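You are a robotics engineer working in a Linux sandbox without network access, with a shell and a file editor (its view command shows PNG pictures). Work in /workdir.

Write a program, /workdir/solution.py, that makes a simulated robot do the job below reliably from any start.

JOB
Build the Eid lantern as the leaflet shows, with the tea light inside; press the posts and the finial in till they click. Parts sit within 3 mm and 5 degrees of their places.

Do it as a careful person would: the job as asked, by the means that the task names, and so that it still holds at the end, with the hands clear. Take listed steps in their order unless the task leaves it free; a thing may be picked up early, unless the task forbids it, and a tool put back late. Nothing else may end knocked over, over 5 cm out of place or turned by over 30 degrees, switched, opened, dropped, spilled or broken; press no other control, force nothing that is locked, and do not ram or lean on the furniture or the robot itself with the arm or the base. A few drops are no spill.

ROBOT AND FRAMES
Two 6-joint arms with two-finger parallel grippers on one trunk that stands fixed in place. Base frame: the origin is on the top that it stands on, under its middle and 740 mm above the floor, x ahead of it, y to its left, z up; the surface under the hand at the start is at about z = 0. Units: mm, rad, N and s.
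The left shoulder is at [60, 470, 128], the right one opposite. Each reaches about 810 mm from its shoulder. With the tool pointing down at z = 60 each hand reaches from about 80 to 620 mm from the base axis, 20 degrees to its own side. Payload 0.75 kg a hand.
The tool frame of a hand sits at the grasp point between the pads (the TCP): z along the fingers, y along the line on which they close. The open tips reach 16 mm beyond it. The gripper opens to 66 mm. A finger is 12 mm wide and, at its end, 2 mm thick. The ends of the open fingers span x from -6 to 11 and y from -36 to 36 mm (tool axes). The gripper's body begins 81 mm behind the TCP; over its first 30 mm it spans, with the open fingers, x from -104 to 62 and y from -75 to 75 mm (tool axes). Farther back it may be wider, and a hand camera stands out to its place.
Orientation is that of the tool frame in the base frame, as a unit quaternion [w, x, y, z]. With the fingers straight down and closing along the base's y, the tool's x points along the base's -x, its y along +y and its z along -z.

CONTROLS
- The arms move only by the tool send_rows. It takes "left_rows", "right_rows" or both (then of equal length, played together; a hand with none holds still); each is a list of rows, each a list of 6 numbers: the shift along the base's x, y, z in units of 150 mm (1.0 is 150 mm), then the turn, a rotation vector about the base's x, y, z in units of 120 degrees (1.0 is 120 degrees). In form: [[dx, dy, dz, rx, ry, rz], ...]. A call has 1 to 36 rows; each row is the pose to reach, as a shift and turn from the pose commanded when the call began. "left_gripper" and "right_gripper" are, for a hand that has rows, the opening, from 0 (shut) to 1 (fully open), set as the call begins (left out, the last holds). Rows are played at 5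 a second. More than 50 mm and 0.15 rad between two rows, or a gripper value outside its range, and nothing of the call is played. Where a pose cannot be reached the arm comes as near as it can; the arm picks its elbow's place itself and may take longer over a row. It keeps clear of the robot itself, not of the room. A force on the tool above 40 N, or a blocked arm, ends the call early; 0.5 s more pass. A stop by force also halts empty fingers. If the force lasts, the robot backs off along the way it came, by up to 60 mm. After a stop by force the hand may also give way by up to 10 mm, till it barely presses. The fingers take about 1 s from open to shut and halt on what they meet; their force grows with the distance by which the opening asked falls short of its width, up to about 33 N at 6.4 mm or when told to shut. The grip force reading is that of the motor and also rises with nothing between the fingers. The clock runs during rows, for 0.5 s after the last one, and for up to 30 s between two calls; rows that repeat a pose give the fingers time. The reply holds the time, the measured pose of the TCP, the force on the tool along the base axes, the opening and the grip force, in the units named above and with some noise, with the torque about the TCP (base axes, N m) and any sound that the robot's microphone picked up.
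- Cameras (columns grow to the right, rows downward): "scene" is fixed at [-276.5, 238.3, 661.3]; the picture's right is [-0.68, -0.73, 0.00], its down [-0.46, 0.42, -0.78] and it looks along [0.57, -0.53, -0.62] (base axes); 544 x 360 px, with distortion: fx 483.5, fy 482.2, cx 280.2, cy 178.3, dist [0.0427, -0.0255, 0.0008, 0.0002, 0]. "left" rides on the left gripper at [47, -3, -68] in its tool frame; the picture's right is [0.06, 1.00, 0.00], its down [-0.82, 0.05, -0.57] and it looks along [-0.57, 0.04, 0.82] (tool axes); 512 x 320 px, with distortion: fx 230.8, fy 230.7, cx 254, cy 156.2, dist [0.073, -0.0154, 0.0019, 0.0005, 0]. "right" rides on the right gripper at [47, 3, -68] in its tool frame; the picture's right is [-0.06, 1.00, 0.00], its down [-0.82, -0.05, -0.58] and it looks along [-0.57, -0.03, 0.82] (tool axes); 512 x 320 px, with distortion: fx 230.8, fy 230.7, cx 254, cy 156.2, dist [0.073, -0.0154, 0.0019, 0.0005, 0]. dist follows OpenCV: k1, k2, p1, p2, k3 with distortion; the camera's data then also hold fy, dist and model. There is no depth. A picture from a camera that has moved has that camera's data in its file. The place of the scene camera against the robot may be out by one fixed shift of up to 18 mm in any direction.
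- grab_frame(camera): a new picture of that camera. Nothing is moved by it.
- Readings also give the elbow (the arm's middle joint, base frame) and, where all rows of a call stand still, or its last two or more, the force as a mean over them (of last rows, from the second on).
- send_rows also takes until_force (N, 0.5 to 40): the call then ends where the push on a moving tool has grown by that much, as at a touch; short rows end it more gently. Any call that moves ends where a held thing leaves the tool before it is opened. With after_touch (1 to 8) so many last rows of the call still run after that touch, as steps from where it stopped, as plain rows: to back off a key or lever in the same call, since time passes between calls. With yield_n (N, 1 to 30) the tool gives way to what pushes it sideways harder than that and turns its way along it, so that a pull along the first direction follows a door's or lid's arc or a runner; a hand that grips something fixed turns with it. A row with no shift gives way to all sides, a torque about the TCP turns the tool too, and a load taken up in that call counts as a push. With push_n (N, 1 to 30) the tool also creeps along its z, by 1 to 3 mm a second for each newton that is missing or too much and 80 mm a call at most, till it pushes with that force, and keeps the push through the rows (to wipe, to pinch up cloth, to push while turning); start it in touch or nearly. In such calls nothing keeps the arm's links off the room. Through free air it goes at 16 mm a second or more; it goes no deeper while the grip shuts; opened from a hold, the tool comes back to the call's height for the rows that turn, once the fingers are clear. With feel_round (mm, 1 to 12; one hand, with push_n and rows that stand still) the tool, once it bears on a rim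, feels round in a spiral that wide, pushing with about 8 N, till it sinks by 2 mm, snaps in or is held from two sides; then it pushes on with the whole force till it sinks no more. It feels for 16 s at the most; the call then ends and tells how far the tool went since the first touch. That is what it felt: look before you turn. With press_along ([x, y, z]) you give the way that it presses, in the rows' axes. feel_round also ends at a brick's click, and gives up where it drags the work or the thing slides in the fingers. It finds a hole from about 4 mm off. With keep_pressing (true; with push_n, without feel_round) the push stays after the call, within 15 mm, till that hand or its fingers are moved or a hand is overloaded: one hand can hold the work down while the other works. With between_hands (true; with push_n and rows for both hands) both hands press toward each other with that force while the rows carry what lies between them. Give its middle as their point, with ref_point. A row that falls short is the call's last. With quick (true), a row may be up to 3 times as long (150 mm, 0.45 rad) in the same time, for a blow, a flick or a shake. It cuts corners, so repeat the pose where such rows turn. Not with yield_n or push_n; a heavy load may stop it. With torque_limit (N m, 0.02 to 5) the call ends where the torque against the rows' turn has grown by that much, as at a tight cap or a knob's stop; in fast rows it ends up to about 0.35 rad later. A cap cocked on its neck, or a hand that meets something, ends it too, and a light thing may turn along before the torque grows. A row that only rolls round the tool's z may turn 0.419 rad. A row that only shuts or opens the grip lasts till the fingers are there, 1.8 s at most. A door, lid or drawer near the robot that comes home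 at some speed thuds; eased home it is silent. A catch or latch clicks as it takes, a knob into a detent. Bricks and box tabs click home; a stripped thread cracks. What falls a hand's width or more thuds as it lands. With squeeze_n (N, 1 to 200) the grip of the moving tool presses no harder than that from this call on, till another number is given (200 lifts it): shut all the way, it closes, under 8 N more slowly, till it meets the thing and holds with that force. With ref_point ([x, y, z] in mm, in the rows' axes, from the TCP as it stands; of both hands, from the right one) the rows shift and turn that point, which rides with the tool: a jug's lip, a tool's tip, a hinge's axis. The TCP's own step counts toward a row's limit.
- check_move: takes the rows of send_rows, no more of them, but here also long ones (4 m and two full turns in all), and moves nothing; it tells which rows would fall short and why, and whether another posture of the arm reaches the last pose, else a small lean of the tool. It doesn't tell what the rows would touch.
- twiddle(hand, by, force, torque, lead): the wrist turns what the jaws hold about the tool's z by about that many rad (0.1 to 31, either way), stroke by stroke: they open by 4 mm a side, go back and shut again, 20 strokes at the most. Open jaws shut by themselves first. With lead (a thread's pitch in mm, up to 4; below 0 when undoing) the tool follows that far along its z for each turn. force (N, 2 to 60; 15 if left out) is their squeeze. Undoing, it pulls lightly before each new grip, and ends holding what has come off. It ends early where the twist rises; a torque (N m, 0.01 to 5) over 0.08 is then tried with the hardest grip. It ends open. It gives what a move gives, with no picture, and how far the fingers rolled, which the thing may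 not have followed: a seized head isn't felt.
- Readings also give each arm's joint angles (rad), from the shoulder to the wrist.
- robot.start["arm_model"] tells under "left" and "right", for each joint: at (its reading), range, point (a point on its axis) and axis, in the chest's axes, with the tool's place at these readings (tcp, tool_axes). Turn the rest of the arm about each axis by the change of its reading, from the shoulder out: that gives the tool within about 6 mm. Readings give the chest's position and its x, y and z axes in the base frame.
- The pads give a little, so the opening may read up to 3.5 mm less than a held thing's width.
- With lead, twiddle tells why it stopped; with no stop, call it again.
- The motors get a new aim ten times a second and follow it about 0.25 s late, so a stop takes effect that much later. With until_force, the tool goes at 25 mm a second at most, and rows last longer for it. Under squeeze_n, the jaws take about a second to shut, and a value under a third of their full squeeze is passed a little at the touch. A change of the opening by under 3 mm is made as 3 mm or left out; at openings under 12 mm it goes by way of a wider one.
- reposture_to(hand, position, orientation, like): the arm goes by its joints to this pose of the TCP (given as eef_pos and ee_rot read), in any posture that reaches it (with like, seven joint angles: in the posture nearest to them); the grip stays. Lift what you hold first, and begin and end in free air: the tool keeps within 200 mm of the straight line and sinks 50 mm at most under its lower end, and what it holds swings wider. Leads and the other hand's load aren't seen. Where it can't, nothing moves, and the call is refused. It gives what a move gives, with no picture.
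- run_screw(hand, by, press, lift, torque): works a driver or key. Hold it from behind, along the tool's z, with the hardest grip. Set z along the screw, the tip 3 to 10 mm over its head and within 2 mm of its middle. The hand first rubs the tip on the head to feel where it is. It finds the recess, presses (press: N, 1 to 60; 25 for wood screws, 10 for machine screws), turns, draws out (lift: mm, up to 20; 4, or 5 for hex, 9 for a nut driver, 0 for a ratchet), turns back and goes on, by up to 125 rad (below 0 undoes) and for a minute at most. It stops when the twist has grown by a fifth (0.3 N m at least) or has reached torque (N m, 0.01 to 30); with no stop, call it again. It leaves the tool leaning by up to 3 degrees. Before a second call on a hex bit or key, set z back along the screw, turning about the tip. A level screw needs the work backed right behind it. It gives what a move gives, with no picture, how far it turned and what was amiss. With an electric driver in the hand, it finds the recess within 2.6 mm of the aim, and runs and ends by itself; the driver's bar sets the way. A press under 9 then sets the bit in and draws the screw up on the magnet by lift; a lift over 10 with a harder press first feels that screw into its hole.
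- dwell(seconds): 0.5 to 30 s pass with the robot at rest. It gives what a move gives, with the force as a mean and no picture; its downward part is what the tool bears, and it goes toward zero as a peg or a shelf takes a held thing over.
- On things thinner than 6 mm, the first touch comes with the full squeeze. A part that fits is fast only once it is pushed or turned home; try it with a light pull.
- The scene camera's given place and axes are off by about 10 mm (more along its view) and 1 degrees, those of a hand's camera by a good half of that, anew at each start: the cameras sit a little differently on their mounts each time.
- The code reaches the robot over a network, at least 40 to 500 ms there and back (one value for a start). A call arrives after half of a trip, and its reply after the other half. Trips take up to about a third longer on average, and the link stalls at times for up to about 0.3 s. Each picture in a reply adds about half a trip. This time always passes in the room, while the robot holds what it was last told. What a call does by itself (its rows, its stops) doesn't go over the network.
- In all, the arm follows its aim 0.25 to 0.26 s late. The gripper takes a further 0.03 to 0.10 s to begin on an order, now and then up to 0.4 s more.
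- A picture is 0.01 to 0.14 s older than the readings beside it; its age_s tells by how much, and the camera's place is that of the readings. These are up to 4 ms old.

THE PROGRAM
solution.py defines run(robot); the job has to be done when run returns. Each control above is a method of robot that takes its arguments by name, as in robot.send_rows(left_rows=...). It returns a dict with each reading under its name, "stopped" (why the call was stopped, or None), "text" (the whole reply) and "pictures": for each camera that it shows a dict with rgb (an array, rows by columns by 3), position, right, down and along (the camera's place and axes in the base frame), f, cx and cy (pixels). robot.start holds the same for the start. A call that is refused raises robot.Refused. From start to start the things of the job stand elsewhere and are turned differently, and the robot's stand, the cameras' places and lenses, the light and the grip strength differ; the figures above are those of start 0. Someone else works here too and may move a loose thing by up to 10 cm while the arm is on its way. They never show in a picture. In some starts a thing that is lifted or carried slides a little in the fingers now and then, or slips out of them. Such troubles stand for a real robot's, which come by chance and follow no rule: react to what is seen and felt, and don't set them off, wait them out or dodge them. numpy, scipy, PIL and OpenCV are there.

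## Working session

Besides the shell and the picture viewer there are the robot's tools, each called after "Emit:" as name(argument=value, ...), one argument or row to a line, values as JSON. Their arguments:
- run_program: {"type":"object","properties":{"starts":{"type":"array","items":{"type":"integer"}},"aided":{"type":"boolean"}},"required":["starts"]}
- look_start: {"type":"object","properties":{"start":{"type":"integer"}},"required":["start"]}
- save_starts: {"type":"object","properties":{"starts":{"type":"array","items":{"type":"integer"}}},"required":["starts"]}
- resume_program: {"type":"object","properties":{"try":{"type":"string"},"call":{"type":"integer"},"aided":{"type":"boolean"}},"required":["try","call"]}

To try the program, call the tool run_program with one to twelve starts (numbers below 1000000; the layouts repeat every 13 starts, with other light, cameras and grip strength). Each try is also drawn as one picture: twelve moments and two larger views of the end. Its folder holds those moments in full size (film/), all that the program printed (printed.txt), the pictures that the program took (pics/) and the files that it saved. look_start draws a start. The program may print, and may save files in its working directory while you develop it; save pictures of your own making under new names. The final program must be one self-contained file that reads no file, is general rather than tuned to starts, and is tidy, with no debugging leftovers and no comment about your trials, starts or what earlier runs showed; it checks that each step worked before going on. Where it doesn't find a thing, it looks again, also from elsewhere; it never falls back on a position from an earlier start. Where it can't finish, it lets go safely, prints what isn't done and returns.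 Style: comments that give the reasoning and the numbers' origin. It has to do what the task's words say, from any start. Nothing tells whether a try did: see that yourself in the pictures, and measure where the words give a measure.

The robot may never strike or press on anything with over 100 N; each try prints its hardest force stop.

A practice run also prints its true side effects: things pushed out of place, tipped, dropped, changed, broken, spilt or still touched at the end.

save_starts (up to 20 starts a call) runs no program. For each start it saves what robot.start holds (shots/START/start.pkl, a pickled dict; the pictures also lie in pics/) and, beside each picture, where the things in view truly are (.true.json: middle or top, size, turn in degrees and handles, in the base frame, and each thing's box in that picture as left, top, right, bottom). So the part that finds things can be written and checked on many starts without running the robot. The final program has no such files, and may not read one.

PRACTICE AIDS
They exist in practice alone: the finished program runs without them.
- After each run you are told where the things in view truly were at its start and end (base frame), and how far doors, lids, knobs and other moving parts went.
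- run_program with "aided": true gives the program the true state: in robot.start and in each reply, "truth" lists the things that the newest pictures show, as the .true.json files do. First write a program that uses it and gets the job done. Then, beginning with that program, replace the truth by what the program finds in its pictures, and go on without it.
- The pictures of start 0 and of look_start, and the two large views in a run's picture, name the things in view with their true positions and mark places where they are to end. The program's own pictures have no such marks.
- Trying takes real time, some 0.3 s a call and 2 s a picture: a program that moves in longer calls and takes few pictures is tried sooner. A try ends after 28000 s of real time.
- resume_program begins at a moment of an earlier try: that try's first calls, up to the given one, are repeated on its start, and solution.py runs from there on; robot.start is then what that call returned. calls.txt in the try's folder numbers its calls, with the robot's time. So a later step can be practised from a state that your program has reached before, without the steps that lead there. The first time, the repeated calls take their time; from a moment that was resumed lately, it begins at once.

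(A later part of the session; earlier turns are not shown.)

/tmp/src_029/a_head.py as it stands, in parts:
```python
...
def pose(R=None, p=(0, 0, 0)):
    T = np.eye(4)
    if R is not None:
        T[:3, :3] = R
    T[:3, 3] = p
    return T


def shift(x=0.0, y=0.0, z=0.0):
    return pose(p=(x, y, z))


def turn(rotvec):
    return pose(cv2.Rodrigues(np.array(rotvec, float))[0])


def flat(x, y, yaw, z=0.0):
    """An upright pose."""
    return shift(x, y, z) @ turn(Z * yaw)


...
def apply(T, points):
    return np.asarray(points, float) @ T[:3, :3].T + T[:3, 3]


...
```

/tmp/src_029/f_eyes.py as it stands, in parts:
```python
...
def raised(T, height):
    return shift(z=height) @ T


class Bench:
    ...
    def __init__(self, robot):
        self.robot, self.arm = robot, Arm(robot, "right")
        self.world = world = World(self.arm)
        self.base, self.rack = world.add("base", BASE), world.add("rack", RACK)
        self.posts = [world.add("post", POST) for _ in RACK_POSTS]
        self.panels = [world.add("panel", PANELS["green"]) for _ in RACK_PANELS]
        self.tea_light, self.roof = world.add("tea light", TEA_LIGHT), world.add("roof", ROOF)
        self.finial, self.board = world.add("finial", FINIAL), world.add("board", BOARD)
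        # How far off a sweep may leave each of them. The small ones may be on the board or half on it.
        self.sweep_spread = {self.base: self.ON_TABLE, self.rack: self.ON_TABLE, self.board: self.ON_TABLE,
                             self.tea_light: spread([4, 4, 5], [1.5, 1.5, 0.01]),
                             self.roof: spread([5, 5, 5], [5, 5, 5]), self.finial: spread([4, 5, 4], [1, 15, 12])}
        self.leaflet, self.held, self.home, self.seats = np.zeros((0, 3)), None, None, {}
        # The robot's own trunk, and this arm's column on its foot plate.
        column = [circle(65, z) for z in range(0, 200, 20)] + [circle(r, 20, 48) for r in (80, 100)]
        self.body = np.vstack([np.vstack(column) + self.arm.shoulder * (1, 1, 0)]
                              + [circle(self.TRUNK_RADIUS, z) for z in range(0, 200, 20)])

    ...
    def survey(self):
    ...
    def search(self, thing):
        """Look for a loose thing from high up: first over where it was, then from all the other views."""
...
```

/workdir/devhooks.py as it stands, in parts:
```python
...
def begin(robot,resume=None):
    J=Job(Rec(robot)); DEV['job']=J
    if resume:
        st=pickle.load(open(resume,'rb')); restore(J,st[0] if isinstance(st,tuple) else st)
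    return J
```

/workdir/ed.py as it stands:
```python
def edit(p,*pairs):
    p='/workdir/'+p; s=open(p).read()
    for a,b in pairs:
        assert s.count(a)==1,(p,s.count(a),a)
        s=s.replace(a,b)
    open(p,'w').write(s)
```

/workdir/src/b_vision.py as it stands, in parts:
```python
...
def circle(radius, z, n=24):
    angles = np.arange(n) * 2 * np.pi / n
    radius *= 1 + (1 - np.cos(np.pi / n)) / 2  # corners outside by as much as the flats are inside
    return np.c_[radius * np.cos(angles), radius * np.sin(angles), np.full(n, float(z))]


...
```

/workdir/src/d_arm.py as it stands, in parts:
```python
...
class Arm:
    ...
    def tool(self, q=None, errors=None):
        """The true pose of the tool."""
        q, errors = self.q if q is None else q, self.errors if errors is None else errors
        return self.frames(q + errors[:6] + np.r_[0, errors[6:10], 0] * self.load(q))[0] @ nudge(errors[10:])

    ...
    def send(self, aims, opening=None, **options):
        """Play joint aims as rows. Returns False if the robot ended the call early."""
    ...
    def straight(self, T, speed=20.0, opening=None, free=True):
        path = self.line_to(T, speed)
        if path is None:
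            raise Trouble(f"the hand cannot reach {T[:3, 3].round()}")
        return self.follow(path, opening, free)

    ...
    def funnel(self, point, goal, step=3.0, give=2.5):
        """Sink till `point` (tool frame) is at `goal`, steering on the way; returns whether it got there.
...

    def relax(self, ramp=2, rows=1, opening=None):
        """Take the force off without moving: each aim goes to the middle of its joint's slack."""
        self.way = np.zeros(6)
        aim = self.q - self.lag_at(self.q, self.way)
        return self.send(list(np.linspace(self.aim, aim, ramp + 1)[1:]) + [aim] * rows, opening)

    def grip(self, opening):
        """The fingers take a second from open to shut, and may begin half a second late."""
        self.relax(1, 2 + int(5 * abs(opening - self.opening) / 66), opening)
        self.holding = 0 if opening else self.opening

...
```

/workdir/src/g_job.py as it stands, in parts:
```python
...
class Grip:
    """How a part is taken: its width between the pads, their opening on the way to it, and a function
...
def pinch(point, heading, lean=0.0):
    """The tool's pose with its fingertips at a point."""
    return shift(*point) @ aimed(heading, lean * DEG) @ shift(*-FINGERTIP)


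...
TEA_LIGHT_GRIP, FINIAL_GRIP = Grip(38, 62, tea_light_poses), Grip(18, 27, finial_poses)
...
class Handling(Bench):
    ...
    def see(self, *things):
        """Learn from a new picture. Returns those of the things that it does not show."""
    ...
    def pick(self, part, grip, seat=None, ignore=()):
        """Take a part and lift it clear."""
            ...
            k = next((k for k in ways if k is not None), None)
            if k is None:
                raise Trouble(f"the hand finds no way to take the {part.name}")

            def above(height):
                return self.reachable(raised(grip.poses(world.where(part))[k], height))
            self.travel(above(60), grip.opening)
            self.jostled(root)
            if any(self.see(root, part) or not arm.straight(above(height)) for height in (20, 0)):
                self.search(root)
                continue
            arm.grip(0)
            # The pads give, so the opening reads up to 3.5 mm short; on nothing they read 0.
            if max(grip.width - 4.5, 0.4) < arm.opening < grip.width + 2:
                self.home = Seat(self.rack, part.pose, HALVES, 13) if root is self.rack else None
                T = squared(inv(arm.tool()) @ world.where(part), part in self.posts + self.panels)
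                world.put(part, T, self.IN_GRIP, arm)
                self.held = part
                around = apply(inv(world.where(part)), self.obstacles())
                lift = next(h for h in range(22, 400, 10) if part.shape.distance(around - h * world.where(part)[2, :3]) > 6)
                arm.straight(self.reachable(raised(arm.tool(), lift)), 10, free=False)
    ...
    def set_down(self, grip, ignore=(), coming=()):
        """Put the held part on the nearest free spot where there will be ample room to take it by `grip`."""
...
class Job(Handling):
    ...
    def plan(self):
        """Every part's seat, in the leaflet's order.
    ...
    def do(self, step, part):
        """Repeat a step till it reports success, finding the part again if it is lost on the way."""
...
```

```bash
cd /workdir; python3 - <<'E'
from ed import edit
edit('src/d_arm.py',
("""    def relax(self, ramp=2, rows=1, opening=None):""","""    def relax(self, ramp=2):"""),
("""        return self.send(list(np.linspace(self.aim, aim, ramp + 1)[1:]) + [aim] * rows, opening)""",
 """        return self.send(list(np.linspace(self.aim, aim, ramp + 1)[1:]) + [aim])"""),
("""        self.relax(1, 2 + int(5 * abs(opening - self.opening) / 66), opening)""",
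 """        self.send([self.aim] * (3 + int(5 * abs(opening - self.opening) / 66)), opening)"""))
edit('src/f_eyes.py',("column = [circle(65, z)","column = [circle(75, z)"))
edit('src/g_job.py',
("""            if any(self.see(root, part) or not arm.straight(above(height)) for height in (20, 0)):
                self.search(root)
                continue
            arm.grip(0)
""","""            if any(self.see(root, part) or not arm.straight(above(height)) for height in (20, 7)):
                self.search(root)
                continue
            if not arm.funnel(FINGERTIP, apply(above(0), FINGERTIP), 3.5):
                arm.relax()
            arm.grip(0)
"""))
E
cat > x_fg.py <<'E'
def run(robot):
    J=begin(robot); DEV['draw']=False
    J.survey(); J.plan(); F=J.finial; arm=J.arm
    def G(along,past):
        def poses(T):
            x, y, z = apply(T, (0, 0, along)); A = flat(x, y, np.arctan2(T[1, 2], T[0, 2]), z)
            return [A @ turn(X * roll * DEG) @ pinch((0, 0, 0), np.pi, 32) @ shift(z=past) for roll in (0,14,-14)]
        return Grip(18,27,poses)
    out=[]
    for n,(along,past) in enumerate([(12,5),(9,5),(15,5),(12,2),(9,2)]*3):
        try:
            J.do(J.free,F)
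            tag='%d/%d'%(along,past); stage='lift'
            J.pick(F,G(along,past)); T=arm.tool(); J.see(F); J.see(F)
            at=apply(inv(F.pose),FINGERTIP); zt=inv(F.pose)[:3,2]; ax=F.pose[:3,2]; o=F.pose[:3,3]
            s=(FINGERTIP[0]-o[0])/ax[0]; tag+=' (%.1f/%.1f roll %.0f)'%(s,FINGERTIP[2]-(o[2]+s*ax[2]),np.degrees(np.arcsin(abs(F.pose[1,1]))))
            stage='swing'
            for _ in range(2):
                arm.straight(raised(T,12),30); arm.straight(T,30)
            stage='down'
            J.set_down(FINIAL_GRIP); out.append(tag+' ok')
        except Lost:
            out.append(tag+' LOST '+stage); J.held=None; J.search(F)
        except Trouble as e:
            out.append(repr(e)); break
    print('; '.join(out))
E
./build.sh x_fg.py
```

```text
1819 solution.py
```

Emit:
run_program(
  starts=[19,13,17],
  aided=true,
)

```text
start 19: the program ran to its end; ended at 135 s after 99 calls; force stops 0; side effects: lantern finial is still touched; picture: runs/032_start19/film.png
truly, at the start (base frame, mm): lantern base middle [338.0, -187.0, 11.0], turned -96.0 degrees; green lantern panel middle [402.0, 19.0, 57.0], turned -95.0 degrees; purple lantern panel middle [368.0, 22.0, 57.0], turned -95.0 degrees; purple lantern panel middle [300.0, 28.0, 57.0], turned -95.0 degrees; green lantern panel middle [334.0, 25.0, 57.0], turned -95.0 degrees; battery tea light middle [145.0, -158.0, 18.0], turned 165.0 degrees; lantern roof middle [319.0, -487.0, 37.0], turned -119.0 degrees; lantern post middle [198.0, 65.0, 65.0], turned -95.0 degrees; lantern post middle [193.0, 10.0, 65.0], turned -95.0 degrees; lantern post middle [252.0, 60.0, 65.0], turned -95.0 degrees; lantern post middle [247.0, 5.0, 65.0], turned -95.0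 degrees; crescent finial middle [353.0, -373.0, 17.0], turned -174.0 degrees; lantern parts board middle [280.0, -383.0, 10.0], turned -113.0 degrees; lantern leaflet middle [587.0, -236.0, 133.0], turned -90.0 degrees; green t-shirt middle [304.0, 258.0, 23.0], its own corners (two of the hem, then the upper outer ends) [[215.0, 238.0, 2.0], [285.0, 179.0, 15.0], [359.0, 170.0, 11.0], [269.0, 359.0, 1.0]], the middle of its top edge [411.0, 225.0, 14.0], 24% lying open
truly, at the end (base frame, mm): lantern base middle [338.0, -187.0, 11.0], turned -96.0 degrees; green lantern panel middle [402.0, 19.0, 57.0], turned -95.0 degrees; purple lantern panel middle [368.0, 22.0, 57.0], turned -95.0 degrees; purple lantern panel middle [300.0, 28.0, 57.0], turned -95.0 degrees; green lantern panel middle [334.0, 25.0, 57.0], turned -95.0 degrees; battery tea light middle [145.0, -158.0, 18.0], turned 165.0 degrees; lantern roof middle [322.0, -486.0, 37.0], turned -121.0 degrees; lantern post middle [198.0, 65.0, 65.0], turned -95.0 degrees; lantern post middle [193.0, 10.0, 65.0], turned -95.0 degrees; lantern post middle [252.0, 60.0, 65.0], turned -95.0 degrees; lantern post middle [247.0, 5.0, 65.0], turned -95.0 degrees; crescent finial middle [355.0, -383.0, 47.0], turned 46.0 degrees; lantern parts board middle [283.0, -380.0, 10.0], turned -113.0 degrees; lantern leaflet middle [587.0, -236.0, 133.0], turned -90.0 degrees; green t-shirt middle [304.0, 258.0, 23.0], its own corners (two of the hem, then the upper outer ends) [[215.0, 238.0, 2.0], [285.0, 179.0, 15.0], [359.0, 170.0, 11.0], [269.0, 359.0, 1.0]], the middle of its top edge [411.0, 225.0, 14.0], 24% lying open; lantern parts rack middle [290.0, 29.0, 11.0], turned -95.0 degrees
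12/5 (10.4/6.4 roll 7) ok; 9/5 (7.3/6.3 roll 11) ok; Trouble('there is no free spot for the finial')

start 13: the program ran to its end; ended at 675 s after 455 calls; force stops 0; side effects: lantern finial is still touched; picture: runs/032_start13/film.png
truly, at the start (base frame, mm): lantern base middle [360.0, -145.0, 11.0], turned -20.0 degrees; green lantern panel middle [330.0, 8.0, 57.0], turned -94.0 degrees; purple lantern panel middle [296.0, 11.0, 57.0], turned -94.0 degrees; purple lantern panel middle [228.0, 16.0, 57.0], turned -94.0 degrees; green lantern panel middle [262.0, 14.0, 57.0], turned -94.0 degrees; battery tea light middle [132.0, -168.0, 18.0], turned -154.0 degrees; lantern roof middle [305.0, -445.0, 37.0], turned -145.0 degrees; lantern post middle [125.0, 53.0, 65.0], turned -94.0 degrees; lantern post middle [121.0, -3.0, 65.0], turned -94.0 degrees; lantern post middle [180.0, 48.0, 65.0], turned -94.0 degrees; lantern post middle [176.0, -8.0, 65.0], turned -94.0 degrees; crescent finial middle [378.0, -265.0, 9.0], turned 87.0 degrees; lantern parts board middle [282.0, -347.0, 10.0], turned -95.0 degrees; green t-shirt middle [254.0, 258.0, 23.0], its own corners (two of the hem, then the upper outer ends) [[165.0, 238.0, 2.0], [235.0, 179.0, 15.0], [309.0, 170.0, 11.0], [219.0, 359.0, 1.0]], the middle of its top edge [361.0, 225.0, 14.0], 24% lying open; lantern leaflet middle [569.0, -170.0, 133.0], turned -90.0 degrees
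truly, at the end (base frame, mm): lantern base middle [360.0, -145.0, 11.0], turned -20.0 degrees; green lantern panel middle [330.0, 8.0, 57.0], turned -94.0 degrees; purple lantern panel middle [296.0, 11.0, 57.0], turned -94.0 degrees; purple lantern panel middle [228.0, 16.0, 57.0], turned -94.0 degrees; green lantern panel middle [262.0, 14.0, 57.0], turned -94.0 degrees; battery tea light middle [132.0, -168.0, 18.0], turned -154.0 degrees; lantern roof middle [306.0, -444.0, 37.0], turned -146.0 degrees; lantern post middle [125.0, 53.0, 65.0], turned -94.0 degrees; lantern post middle [121.0, -3.0, 65.0], turned -94.0 degrees; lantern post middle [180.0, 48.0, 65.0], turned -94.0 degrees; lantern post middle [176.0, -8.0, 65.0], turned -94.0 degrees; crescent finial middle [336.0, -277.0, 54.0], turned -114.0 degrees; lantern parts board middle [286.0, -344.0, 10.0], turned -95.0 degrees; lantern leaflet middle [569.0, -170.0, 133.0], turned -90.0 degrees; green t-shirt middle [254.0, 258.0, 23.0], its own corners (two of the hem, then the upper outer ends) [[165.0, 238.0, 2.0], [235.0, 179.0, 15.0], [309.0, 170.0, 11.0], [219.0, 359.0, 1.0]], the middle of its top edge [361.0, 225.0, 14.0], 24% lying open; lantern parts rack middle [218.0, 17.0, 11.0], turned -94.0 degrees
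12/5 (10.2/6.7 roll 7) ok; 9/5 (7.9/6.0 roll 7) ok; 15/5 (9.0/1.8 roll 7) ok; 12/2 (11.0/3.4 roll 7) ok; 9/2 (7.8/3.4 roll 8) ok; 12/5 (7.4/2.8 roll 22) ok; 9/5 (6.6/6.8 roll 10) ok; 15/5 (10.8/2.4 roll 7) ok; 12/2 (11.8/3.6 roll 26) ok; 9/2 (7.9/4.2 roll 5) ok; 12/5 LOST lift; Trouble('there is no free spot for the finial')

start 17: the program ran to its end; ended at 198 s after 95 calls; force stops 1, the hardest at 40 N; side effects: none; picture: runs/032_start17/film.png
truly, at the start (base frame, mm): lantern base middle [281.0, -191.0, 11.0], turned 177.0 degrees; green lantern panel middle [462.0, -46.0, 57.0], turned -96.0 degrees; purple lantern panel middle [428.0, -43.0, 57.0], turned -96.0 degrees; purple lantern panel middle [360.0, -36.0, 57.0], turned -96.0 degrees; green lantern panel middle [394.0, -40.0, 57.0], turned -96.0 degrees; battery tea light middle [349.0, -537.0, 18.0], turned -109.0 degrees; lantern roof middle [376.0, -325.0, 39.0], turned -88.0 degrees; lantern post middle [258.0, 2.0, 65.0], turned -96.0 degrees; lantern post middle [252.0, -54.0, 65.0], turned -96.0 degrees; lantern post middle [312.0, -4.0, 65.0], turned -96.0 degrees; lantern post middle [307.0, -59.0, 65.0], turned -96.0 degrees; crescent finial middle [203.0, -482.0, 9.0], turned 40.0 degrees; lantern parts board middle [325.0, -405.0, 10.0], turned -90.0 degrees; green t-shirt middle [304.0, 208.0, 23.0], its own corners (two of the hem, then the upper outer ends) [[215.0, 188.0, 2.0], [285.0, 129.0, 15.0], [359.0, 120.0, 11.0], [269.0, 309.0, 1.0]], the middle of its top edge [411.0, 175.0, 14.0], 24% lying open; lantern leaflet middle [612.0, -211.0, 133.0], turned -92.0 degrees; lantern parts rack middle [349.0, -35.0, 11.0], turned -96.0 degrees
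truly, at the end (base frame, mm): lantern base middle [281.0, -191.0, 11.0], turned 177.0 degrees; green lantern panel middle [462.0, -46.0, 57.0], turned -96.0 degrees; purple lantern panel middle [428.0, -43.0, 57.0], turned -96.0 degrees; purple lantern panel middle [360.0, -36.0, 57.0], turned -96.0 degrees; green lantern panel middle [394.0, -40.0, 57.0], turned -96.0 degrees; battery tea light middle [349.0, -537.0, 18.0], turned -109.0 degrees; lantern roof middle [376.0, -325.0, 39.0], turned -88.0 degrees; lantern post middle [258.0, 2.0, 65.0], turned -96.0 degrees; lantern post middle [252.0, -54.0, 65.0], turned -96.0 degrees; lantern post middle [312.0, -4.0, 65.0], turned -96.0 degrees; lantern post middle [307.0, -59.0, 65.0], turned -96.0 degrees; crescent finial middle [314.0, -487.0, 14.0], turned 39.0 degrees; lantern parts board middle [325.0, -405.0, 10.0], turned -90.0 degrees; green t-shirt middle [304.0, 208.0, 23.0], its own corners (two of the hem, then the upper outer ends) [[215.0, 188.0, 2.0], [285.0, 129.0, 15.0], [359.0, 120.0, 11.0], [269.0, 309.0, 1.0]], the middle of its top edge [411.0, 175.0, 14.0], 24% lying open
12/5 (7.5/2.5 roll 26) ok; Trouble('the finial could not be gripped')
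```

```bash
cd /workdir && wc -l src/*.py && cat build.sh && cat src/a_head.py && cat src/d_arm.py
```

```text
   74 src/a_head.py
  364 src/b_vision.py
  143 src/c_shapes.py
  303 src/d_arm.py
  154 src/e_world.py
  250 src/f_eyes.py
  400 src/g_job.py
 1688 total
#!/bin/bash
# build.sh [experiment file]: with a file, a development build; without, the final program
cd /workdir
if [ -n "$1" ]; then cat src/*.py devhooks.py "$@" > solution.py; else cat src/*.py > solution.py; fi
python3 -m py_compile solution.py && wc -l solution.py
import cv2
import numpy as np
from scipy.spatial import ConvexHull
from scipy.spatial.transform import Rotation


# ---------------------------------------------------------------- rigid motions (4 x 4, mm and rad)

X, Y, Z = np.eye(3)
DEG = np.pi / 180


def pose(R=None, p=(0, 0, 0)):
    T = np.eye(4)
    if R is not None:
        T[:3, :3] = R
    T[:3, 3] = p
    return T


def shift(x=0.0, y=0.0, z=0.0):
    return pose(p=(x, y, z))


def turn(rotvec):
    return pose(cv2.Rodrigues(np.array(rotvec, float))[0])


def flat(x, y, yaw, z=0.0):
    """An upright pose."""
    return shift(x, y, z) @ turn(Z * yaw)


def nudge(v):
    """The pose for six numbers: a shift and a rotation vector."""
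    return pose(turn(v[3:6])[:3, :3], v[:3])


def six(T):
    return np.r_[T[:3, 3], Rotation.from_matrix(T[:3, :3]).as_rotvec()]


def inv(T):
    return pose(T[:3, :3].T, -T[:3, :3].T @ T[:3, 3])


def apply(T, points):
    return np.asarray(points, float) @ T[:3, :3].T + T[:3, 3]


def unit(v):
    return v / np.maximum(np.linalg.norm(v, axis=-1, keepdims=True), 1e-12)


def wrap(angle, period=2 * np.pi):
    return (angle + period / 2) % period - period / 2


def yaw_of(T):
    return np.arctan2(T[1, 0] - T[0, 1], T[0, 0] + T[1, 1])


def tilt_of(T):
    return np.arccos(np.clip(T[2, 2], -1, 1))


def gap(A, B):
    """The shift and the rotation vector, in the outer frame's axes, that take pose A to pose B."""
    return np.r_[B[:3, 3] - A[:3, 3], Rotation.from_matrix(B[:3, :3] @ A[:3, :3].T).as_rotvec()]


def moved(T, v):
    """The reverse of gap()."""
    return pose(turn(v[3:])[:3, :3] @ T[:3, :3], T[:3, 3] + v[:3])


# ---------------------------------------------------------------- the arm

class Trouble(Exception):
    """A step did not work; the text says what was seen or felt."""


class Lost(Trouble):
    """A part has left the fingers, or is not seen where it was put."""


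def about_z(angle):
    c, s = np.cos(angle), np.sin(angle)
    return np.array([[c, -s, 0], [s, c, 0], [0, 0, 1]])


def about_y(angle):
    c, s = np.cos(angle), np.sin(angle)
    return np.array([[c, 0, s], [0, 1, 0], [-s, 0, c]])


def aimed(heading, lean=0.0, roll=0.0):
    """Fingers down, the camera looking toward `heading`; `lean` swings the tips that way, `roll` sideways."""
    return pose(about_z(heading)) @ turn(X * roll) @ pose(about_y(np.pi - lean))


def eased(rows):
    """Shares of a way for about that many full-speed rows, starting and ending gently."""
    n = int(np.ceil(rows))
    weights = np.ones(max(n, 1)) if n < 3 else np.r_[0.3, 0.7, np.ones(n - 2), 0.7, 0.3]
    return np.cumsum(weights) / weights.sum()


class Arm:
    """One arm: waist, shoulder, elbow, forearm roll, wrist pitch and wrist roll, all 0 when it points up.

    Poses handed in and out are true ones: the readings corrected by `errors`, which the pictures teach.
    """

    # A joint comes to rest off its aim by droop and by friction against the way it came, each with a
    # part that grows with the joint's load. These are first guesses (rad); every free move refines them.
    LAG = np.array([[0, -6, 0, 0], [3, 3, 13, -13], [0, 0, 9, -7], [-1, -2, 0, 0], [2, -3, 0, 0], [0, -4, 0, 0]]) * 1e-3
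    LAG_SPREAD = np.array([3, 3, 5, 4]) * 1e-3
    LAG_SCATTER = 2.5e-3
    # N m per rad, from pressing on the table.
    STIFFNESS = np.array([43, 265, 227, 78, 37, 10.4])
    # Joint zero errors (6), sag of joints 2 to 5 under their load (4), the hand's seat (6).
    ERROR_SPREAD = np.r_[0.2 * DEG, [1.5 * DEG] * 2, [3 * DEG] * 3, [0.6 * DEG] * 4, 1.5, 1.5, 2.5, [0.3 * DEG] * 3]

    def __init__(self, robot, side):
        self.robot, self.side = robot, side
        model = robot.start["arm_model"][side]
        _, shoulder, _, elbow, _, wrist, _ = np.array(model["point"])
        self.shoulder = shoulder + robot.start["chest position"]
        self.upper, self.fore = np.linalg.norm(elbow - shoulder), np.linalg.norm(wrist - elbow)
        self.hand = np.linalg.norm(model["tcp"] - wrist)
        outward = unit((wrist - shoulder) * (1, 1, 0))
        self.crook = np.arctan2((elbow - shoulder) @ outward, (elbow - shoulder)[2]) - model["at"][1]
        # Kept 0.08 rad off the stops, and off the straight elbow, where the arm loses its way out.
        self.limits = np.delete(model["range"], 2, 0) + (0.08, -0.08)
        self.limits[2, 0] = 0.5
        self.errors = np.zeros(len(self.ERROR_SPREAD))
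        self.lag, self.lag_cov = self.LAG.copy(), np.tile(np.diag(self.LAG_SPREAD ** 2), (6, 1, 1))
        self.way = np.zeros(6)
        self._take(robot.start)
        self.aim = self.q.copy()
        self.gains, self.mount, self._mounts = 1.0, None, []
        self.clicks, self.stopped, self.holding = 0, None, 0

    # ---- kinematics

    def frames(self, q):
        """The read pose of the tool, the joints' axes and a point on each."""
        waist = about_z(q[0])
        elbow = self.shoulder + waist @ about_y(q[1] + self.crook)[:, 2] * self.upper
        forearm = waist @ about_y(q[1] + q[2])
        wrist = elbow + forearm[:, 2] * self.fore
        rolled = forearm @ about_z(q[3])
        R = rolled @ about_y(q[4]) @ about_z(q[5])
        axes = np.array([Z, waist[:, 1], waist[:, 1], forearm[:, 2], rolled[:, 1], R[:, 2]])
        points = np.array([self.shoulder, self.shoulder, elbow, wrist, wrist, wrist])
        return pose(R, wrist + R[:, 2] * self.hand), axes, points

    def load(self, q):
        """The weight's torque on each joint, as the lever of the hand's middle over 300 mm."""
        T, axes, points = self.frames(q)
        arms = T[:3, 3] - 100 * T[:3, 2] - points
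        return (axes[:, 1] * arms[:, 0] - axes[:, 0] * arms[:, 1]) / 300 * (0, 1, 1, 1, 1, 0)

    def inverse(self, T):
        """The joints for a read pose, with the wrist bent the way that it is; None if out of reach."""
        x, y, z = T[:3, 3] - T[:3, 2] * self.hand - self.shoulder
        span, a, b = np.linalg.norm((x, y, z)), self.upper, self.fore
        if not abs(a - b) < span < a + b:
            return None
        waist, slant = np.arctan2(y, x), np.arctan2(np.hypot(x, y), z)
        shoulder = slant - np.arccos((a * a + span * span - b * b) / (2 * a * span)) - self.crook
        forearm = slant + np.arccos((b * b + span * span - a * a) / (2 * b * span))
        W = (about_z(waist) @ about_y(forearm)).T @ T[:3, :3]
        s = self.bend
        return np.array([waist, shoulder, forearm - shoulder, np.arctan2(s * W[1, 2], s * W[0, 2]),
                         s * tilt_of(W), np.arctan2(s * W[2, 1], -s * W[2, 0])])

    def tool(self, q=None, errors=None):
        """The true pose of the tool."""
        q, errors = self.q if q is None else q, self.errors if errors is None else errors
        return self.frames(q + errors[:6] + np.r_[0, errors[6:10], 0] * self.load(q))[0] @ nudge(errors[10:])

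    def joints_for(self, T, near=None):
        """The readings at which the tool is truly at T; None if the arm can't get there."""
        q = self.q if near is None else near
        for _ in range(4):
            q = self.inverse(T @ inv(self.tool(q)) @ self.frames(q)[0])
            if q is None:
                return None
        # With the wrist nearly straight, its two rolling joints would have to swing wildly.
        return q if ((q > self.limits[:, 0]) & (q < self.limits[:, 1])).all() and abs(q[4]) > 0.3 else None

    # ---- moving

    def _take(self, reply):
        w, x, y, z = reply[self.side + "_ee_rot"]
        self.read = pose(Rotation.from_quat([x, y, z, w]).as_matrix(), reply[self.side + "_eef_pos"])
        self.bend = np.copysign(1, reply[self.side + "_joint angles"][5])
        self.q = self.inverse(self.read)
        self.opening = reply[self.side + "_opening"]
        self.force = np.array(reply.get(self.side + "_mean force", reply[self.side + "_ft_force"]))

    def wake(self):
        """Rows count from the commanded pose, which no reading tells; one absolute move makes it known.
        Where that is refused, the aims stay off by the joints' first lag, and the lag learns it."""
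        T = shift(z=10) @ self.read
        x, y, z, w = Rotation.from_matrix(T[:3, :3]).as_quat()
        try:
            self._take(self.robot.reposture_to(hand=self.side, position=T[:3, 3].tolist(), orientation=[w, x, y, z]))
        except self.robot.Refused:
            return
        self.aim = self.inverse(T)

    def send(self, aims, opening=None, **options):
        """Play joint aims as rows. Returns False if the robot ended the call early."""
        if opening is not None:
            options[self.side + "_gripper"] = float(np.clip(opening / 66, 0, 1))
            self.holding = 0
        aims = self._filled(aims)
        for first in range(0, len(aims), 36):
            begin, chunk = self.frames(self.aim)[0], aims[first:first + 36]
            rows = [(gap(begin, self.frames(aim)[0]) / np.repeat([150, 120 * DEG], 3)).tolist() for aim in chunk]
            reply = self.robot.send_rows(**{self.side + "_rows": rows}, **options)
            self._take(reply)
            heard = reply["text"].partition("heard")[2]
            self.clicks += heard.count("snap") + heard.count("click") - heard.count("pop")
            self.stopped = reply["stopped"] or ("out of reach" if "out of reach" in reply["text"] else None)
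            self.aim = np.array(chunk[-1])
            if self.stopped:
                self.aim, self.way = self.q.copy(), np.zeros(6)
            if self.opening < self.holding / 3:
                self.holding = 0
                raise Lost("the part has left the fingers")
            if self.stopped:
                return False
        return True

    def _filled(self, aims):
        """Put rows in between where two aims are farther apart than a row may be (50 mm, 0.15 rad)."""
        rows, last = [], self.aim
        for aim in aims:
            step = gap(self.frames(last)[0], self.frames(aim)[0])
            n = int(max(np.linalg.norm(step[:3]) / 46, np.linalg.norm(step[3:]) / 0.14, abs(aim - last).max() / 0.2)) + 1
            rows += [last + (aim - last) * k / n for k in range(1, n + 1)]
            last = aim
        return rows

    def _terms(self, q, way):
        load = self.load(q)
        return np.c_[np.ones(6), way, load, way * abs(load)]

    def lag_at(self, q, way):
        return (self.lag * self._terms(q, way)).sum(1)

    def follow(self, path, opening=None, free=True):
        """Lead the joints through `path`, each aim ahead by what that joint needs in its direction."""
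        aims, last, way, run = [], self.q, self.way.copy(), np.zeros(6)
        for q in path:
            # A joint is turned round only for 1.5 mrad or more; less is lost in the scatter.
            going = (np.abs(q - last) > 1.5e-3) | ((q - last) * way > 0)
            now = np.where(going, np.sign(q - last), way)
            run = np.where(now == way, run, 0) + going * np.abs(q - last)
            way, last = now, np.where(going, q, last)
            aims.append(last - self.lag_at(last, way))
        self.way = way
        if not self.send(aims + aims[-1:], opening):
            return False
        terms = self._terms(self.q, way)
        surprise = self.q - self.aim - self.lag_at(self.q, way)
        for j in np.flatnonzero((run > 0.015) & (np.abs(surprise) < 0.02) & free):
            gain = self.lag_cov[j] @ terms[j] / (terms[j] @ self.lag_cov[j] @ terms[j] + self.LAG_SCATTER ** 2)
            self.lag[j] += gain * surprise[j]
            self.lag_cov[j] += 0.002 * np.diag(self.LAG_SPREAD ** 2) - np.outer(gain, terms[j] @ self.lag_cov[j])
        return True

    def arc_to(self, goal, speed=45.0, start=None):
        """The joints along a way to the joints `goal`, all turning at once, at up to `speed` mm a row."""
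        start = self.q if start is None else start
        probe = [self.frames(start + (goal - start) * s)[0] for s in np.linspace(0, 1, 9)]
        steps = np.array([gap(a, b) for a, b in zip(probe, probe[1:])])
        shifts, turns = np.linalg.norm(steps[:, :3], axis=1), np.linalg.norm(steps[:, 3:], axis=1)
        return [start + (goal - start) * s for s in eased(8 * max(shifts.max() / speed, turns.max() / 0.135))]

    def line_to(self, T, speed=20.0, start=None):
        """The joints along a straight way to T; None if the arm can't keep to it."""
        path = [self.q if start is None else start]
        here = self.tool(path[0])
        step = gap(here, T)
        for s in eased(max(np.linalg.norm(step[:3]) / speed, np.linalg.norm(step[3:]) / 0.1)):
            path.append(self.joints_for(moved(here, step * s), path[-1]))
            if path[-1] is None:
                return None
        return path[1:]

    def straight(self, T, speed=20.0, opening=None, free=True):
        path = self.line_to(T, speed)
        if path is None:
            raise Trouble(f"the hand cannot reach {T[:3, 3].round()}")
        return self.follow(path, opening, free)

    def inch(self, down, aside=(0, 0), rows=1):
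        """A small step down, and as far aside as shoulder and elbow can go without turning round.

        Turns of the commanded pose arrive in lumps of about 10 mrad and a joint that turns round is
        uncertain by a millimetre, while a plain shift with loaded joints is followed to 0.4 mm."""
        command = self.frames(self.aim)[0]
        outward = about_z(self.q[0])[:, 0]
        across = np.cross(Z, outward)
        aside = np.r_[aside, 0]

        def change(step):
            return self.inverse(shift(*step) @ command) - self.aim
        sinking, reaching = change(-Z * down)[1:3], change(outward * (aside @ outward))[1:3]
        share = min([1.0] + [-0.9 * s / r for s, r in zip(sinking, reaching) if s * r < 0])
        step = -Z * down + outward * (aside @ outward) * share
        sideways = aside @ across
        if abs(sideways) > 0.25:
            way = self.way.copy()
            way[0] = np.sign(sideways)
            slack = abs(self.q - self.aim - self.lag_at(self.q, way))[0] if way[0] != self.way[0] else 0
            radius = (command[:3, 3] - self.shoulder) @ outward
            step, self.way = step + across * (sideways + 0.8 * way[0] * slack * radius), way
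        return self.send([self.aim + change(step * k / rows) for k in range(1, rows + 1)] + [self.aim + change(step)])

    def funnel(self, point, goal, step=3.0, give=2.5):
        """Sink till `point` (tool frame) is at `goal`, steering on the way; returns whether it got there.

        Free steps come out a quarter short at worst, and their force varies by 3 N. So it counts as held up
        once the force has grown by 7 N, or by 2 N with the steps short by `give` mm more."""
        missing, behind, least = goal - apply(self.tool(), point), 0, self.force[2]
        for _ in range(int(-missing[2] / (0.75 * step)) + 5):
            down = min(step, -missing[2])
            if down < 0.6:
                return True
            if not self.inch(down, 0.9 * missing[:2], 1 + int(down / 5)):
                break
            before, missing = missing[2], goal - apply(self.tool(), point)
            behind, least = max(behind + 0.75 * down - (missing[2] - before), 0), min(least, self.force[2])
            if self.force[2] - least > (2 if behind > give else 7):
                break
        return False

    def push(self, point, newtons):
        """Press straight down through `point` (tool frame). A shift of the command would also push
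        sideways, so each joint is aimed past its reading by just the torque that the force needs."""
        _, axes, points = self.frames(self.q)
        torque = np.cross(axes, apply(self.read, point) - points) @ (-Z * newtons) / 1000
        self.way = np.where(np.abs(torque) > 0.05 * newtons, np.sign(torque), 0)
        aim = self.q - self.lag_at(self.q, self.way) + torque / self.STIFFNESS
        return self.send([(self.aim + aim) / 2, aim, aim, aim])

    def relax(self, ramp=2):
        """Take the force off without moving: each aim goes to the middle of its joint's slack."""
        self.way = np.zeros(6)
        aim = self.q - self.lag_at(self.q, self.way)
        return self.send(list(np.linspace(self.aim, aim, ramp + 1)[1:]) + [aim])

    def grip(self, opening):
        """The fingers take a second from open to shut, and may begin half a second late."""
        self.send([self.aim] * (3 + int(5 * abs(opening - self.opening) / 66)), opening)
        self.holding = 0 if opening else self.opening

    # ---- seeing

    def look(self):
        """A picture from this hand, with the joints at which it was taken."""
        picture = Picture(self.robot.grab_frame(camera=self.side)["pictures"][self.side], self.gains)
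        # The camera's pose is given with more digits than the tool's, so it tells the joints better.
        self._mounts.append(six(inv(self.read) @ picture.read))
        self.nominal_mount = nudge(np.mean(self._mounts, 0))
        self.q = picture.q = self.inverse(picture.read @ inv(self.nominal_mount))
        picture.opening = self.opening
        return picture

    def camera(self, picture, errors=None):
        return self.tool(picture.q, errors) @ self.mount
```

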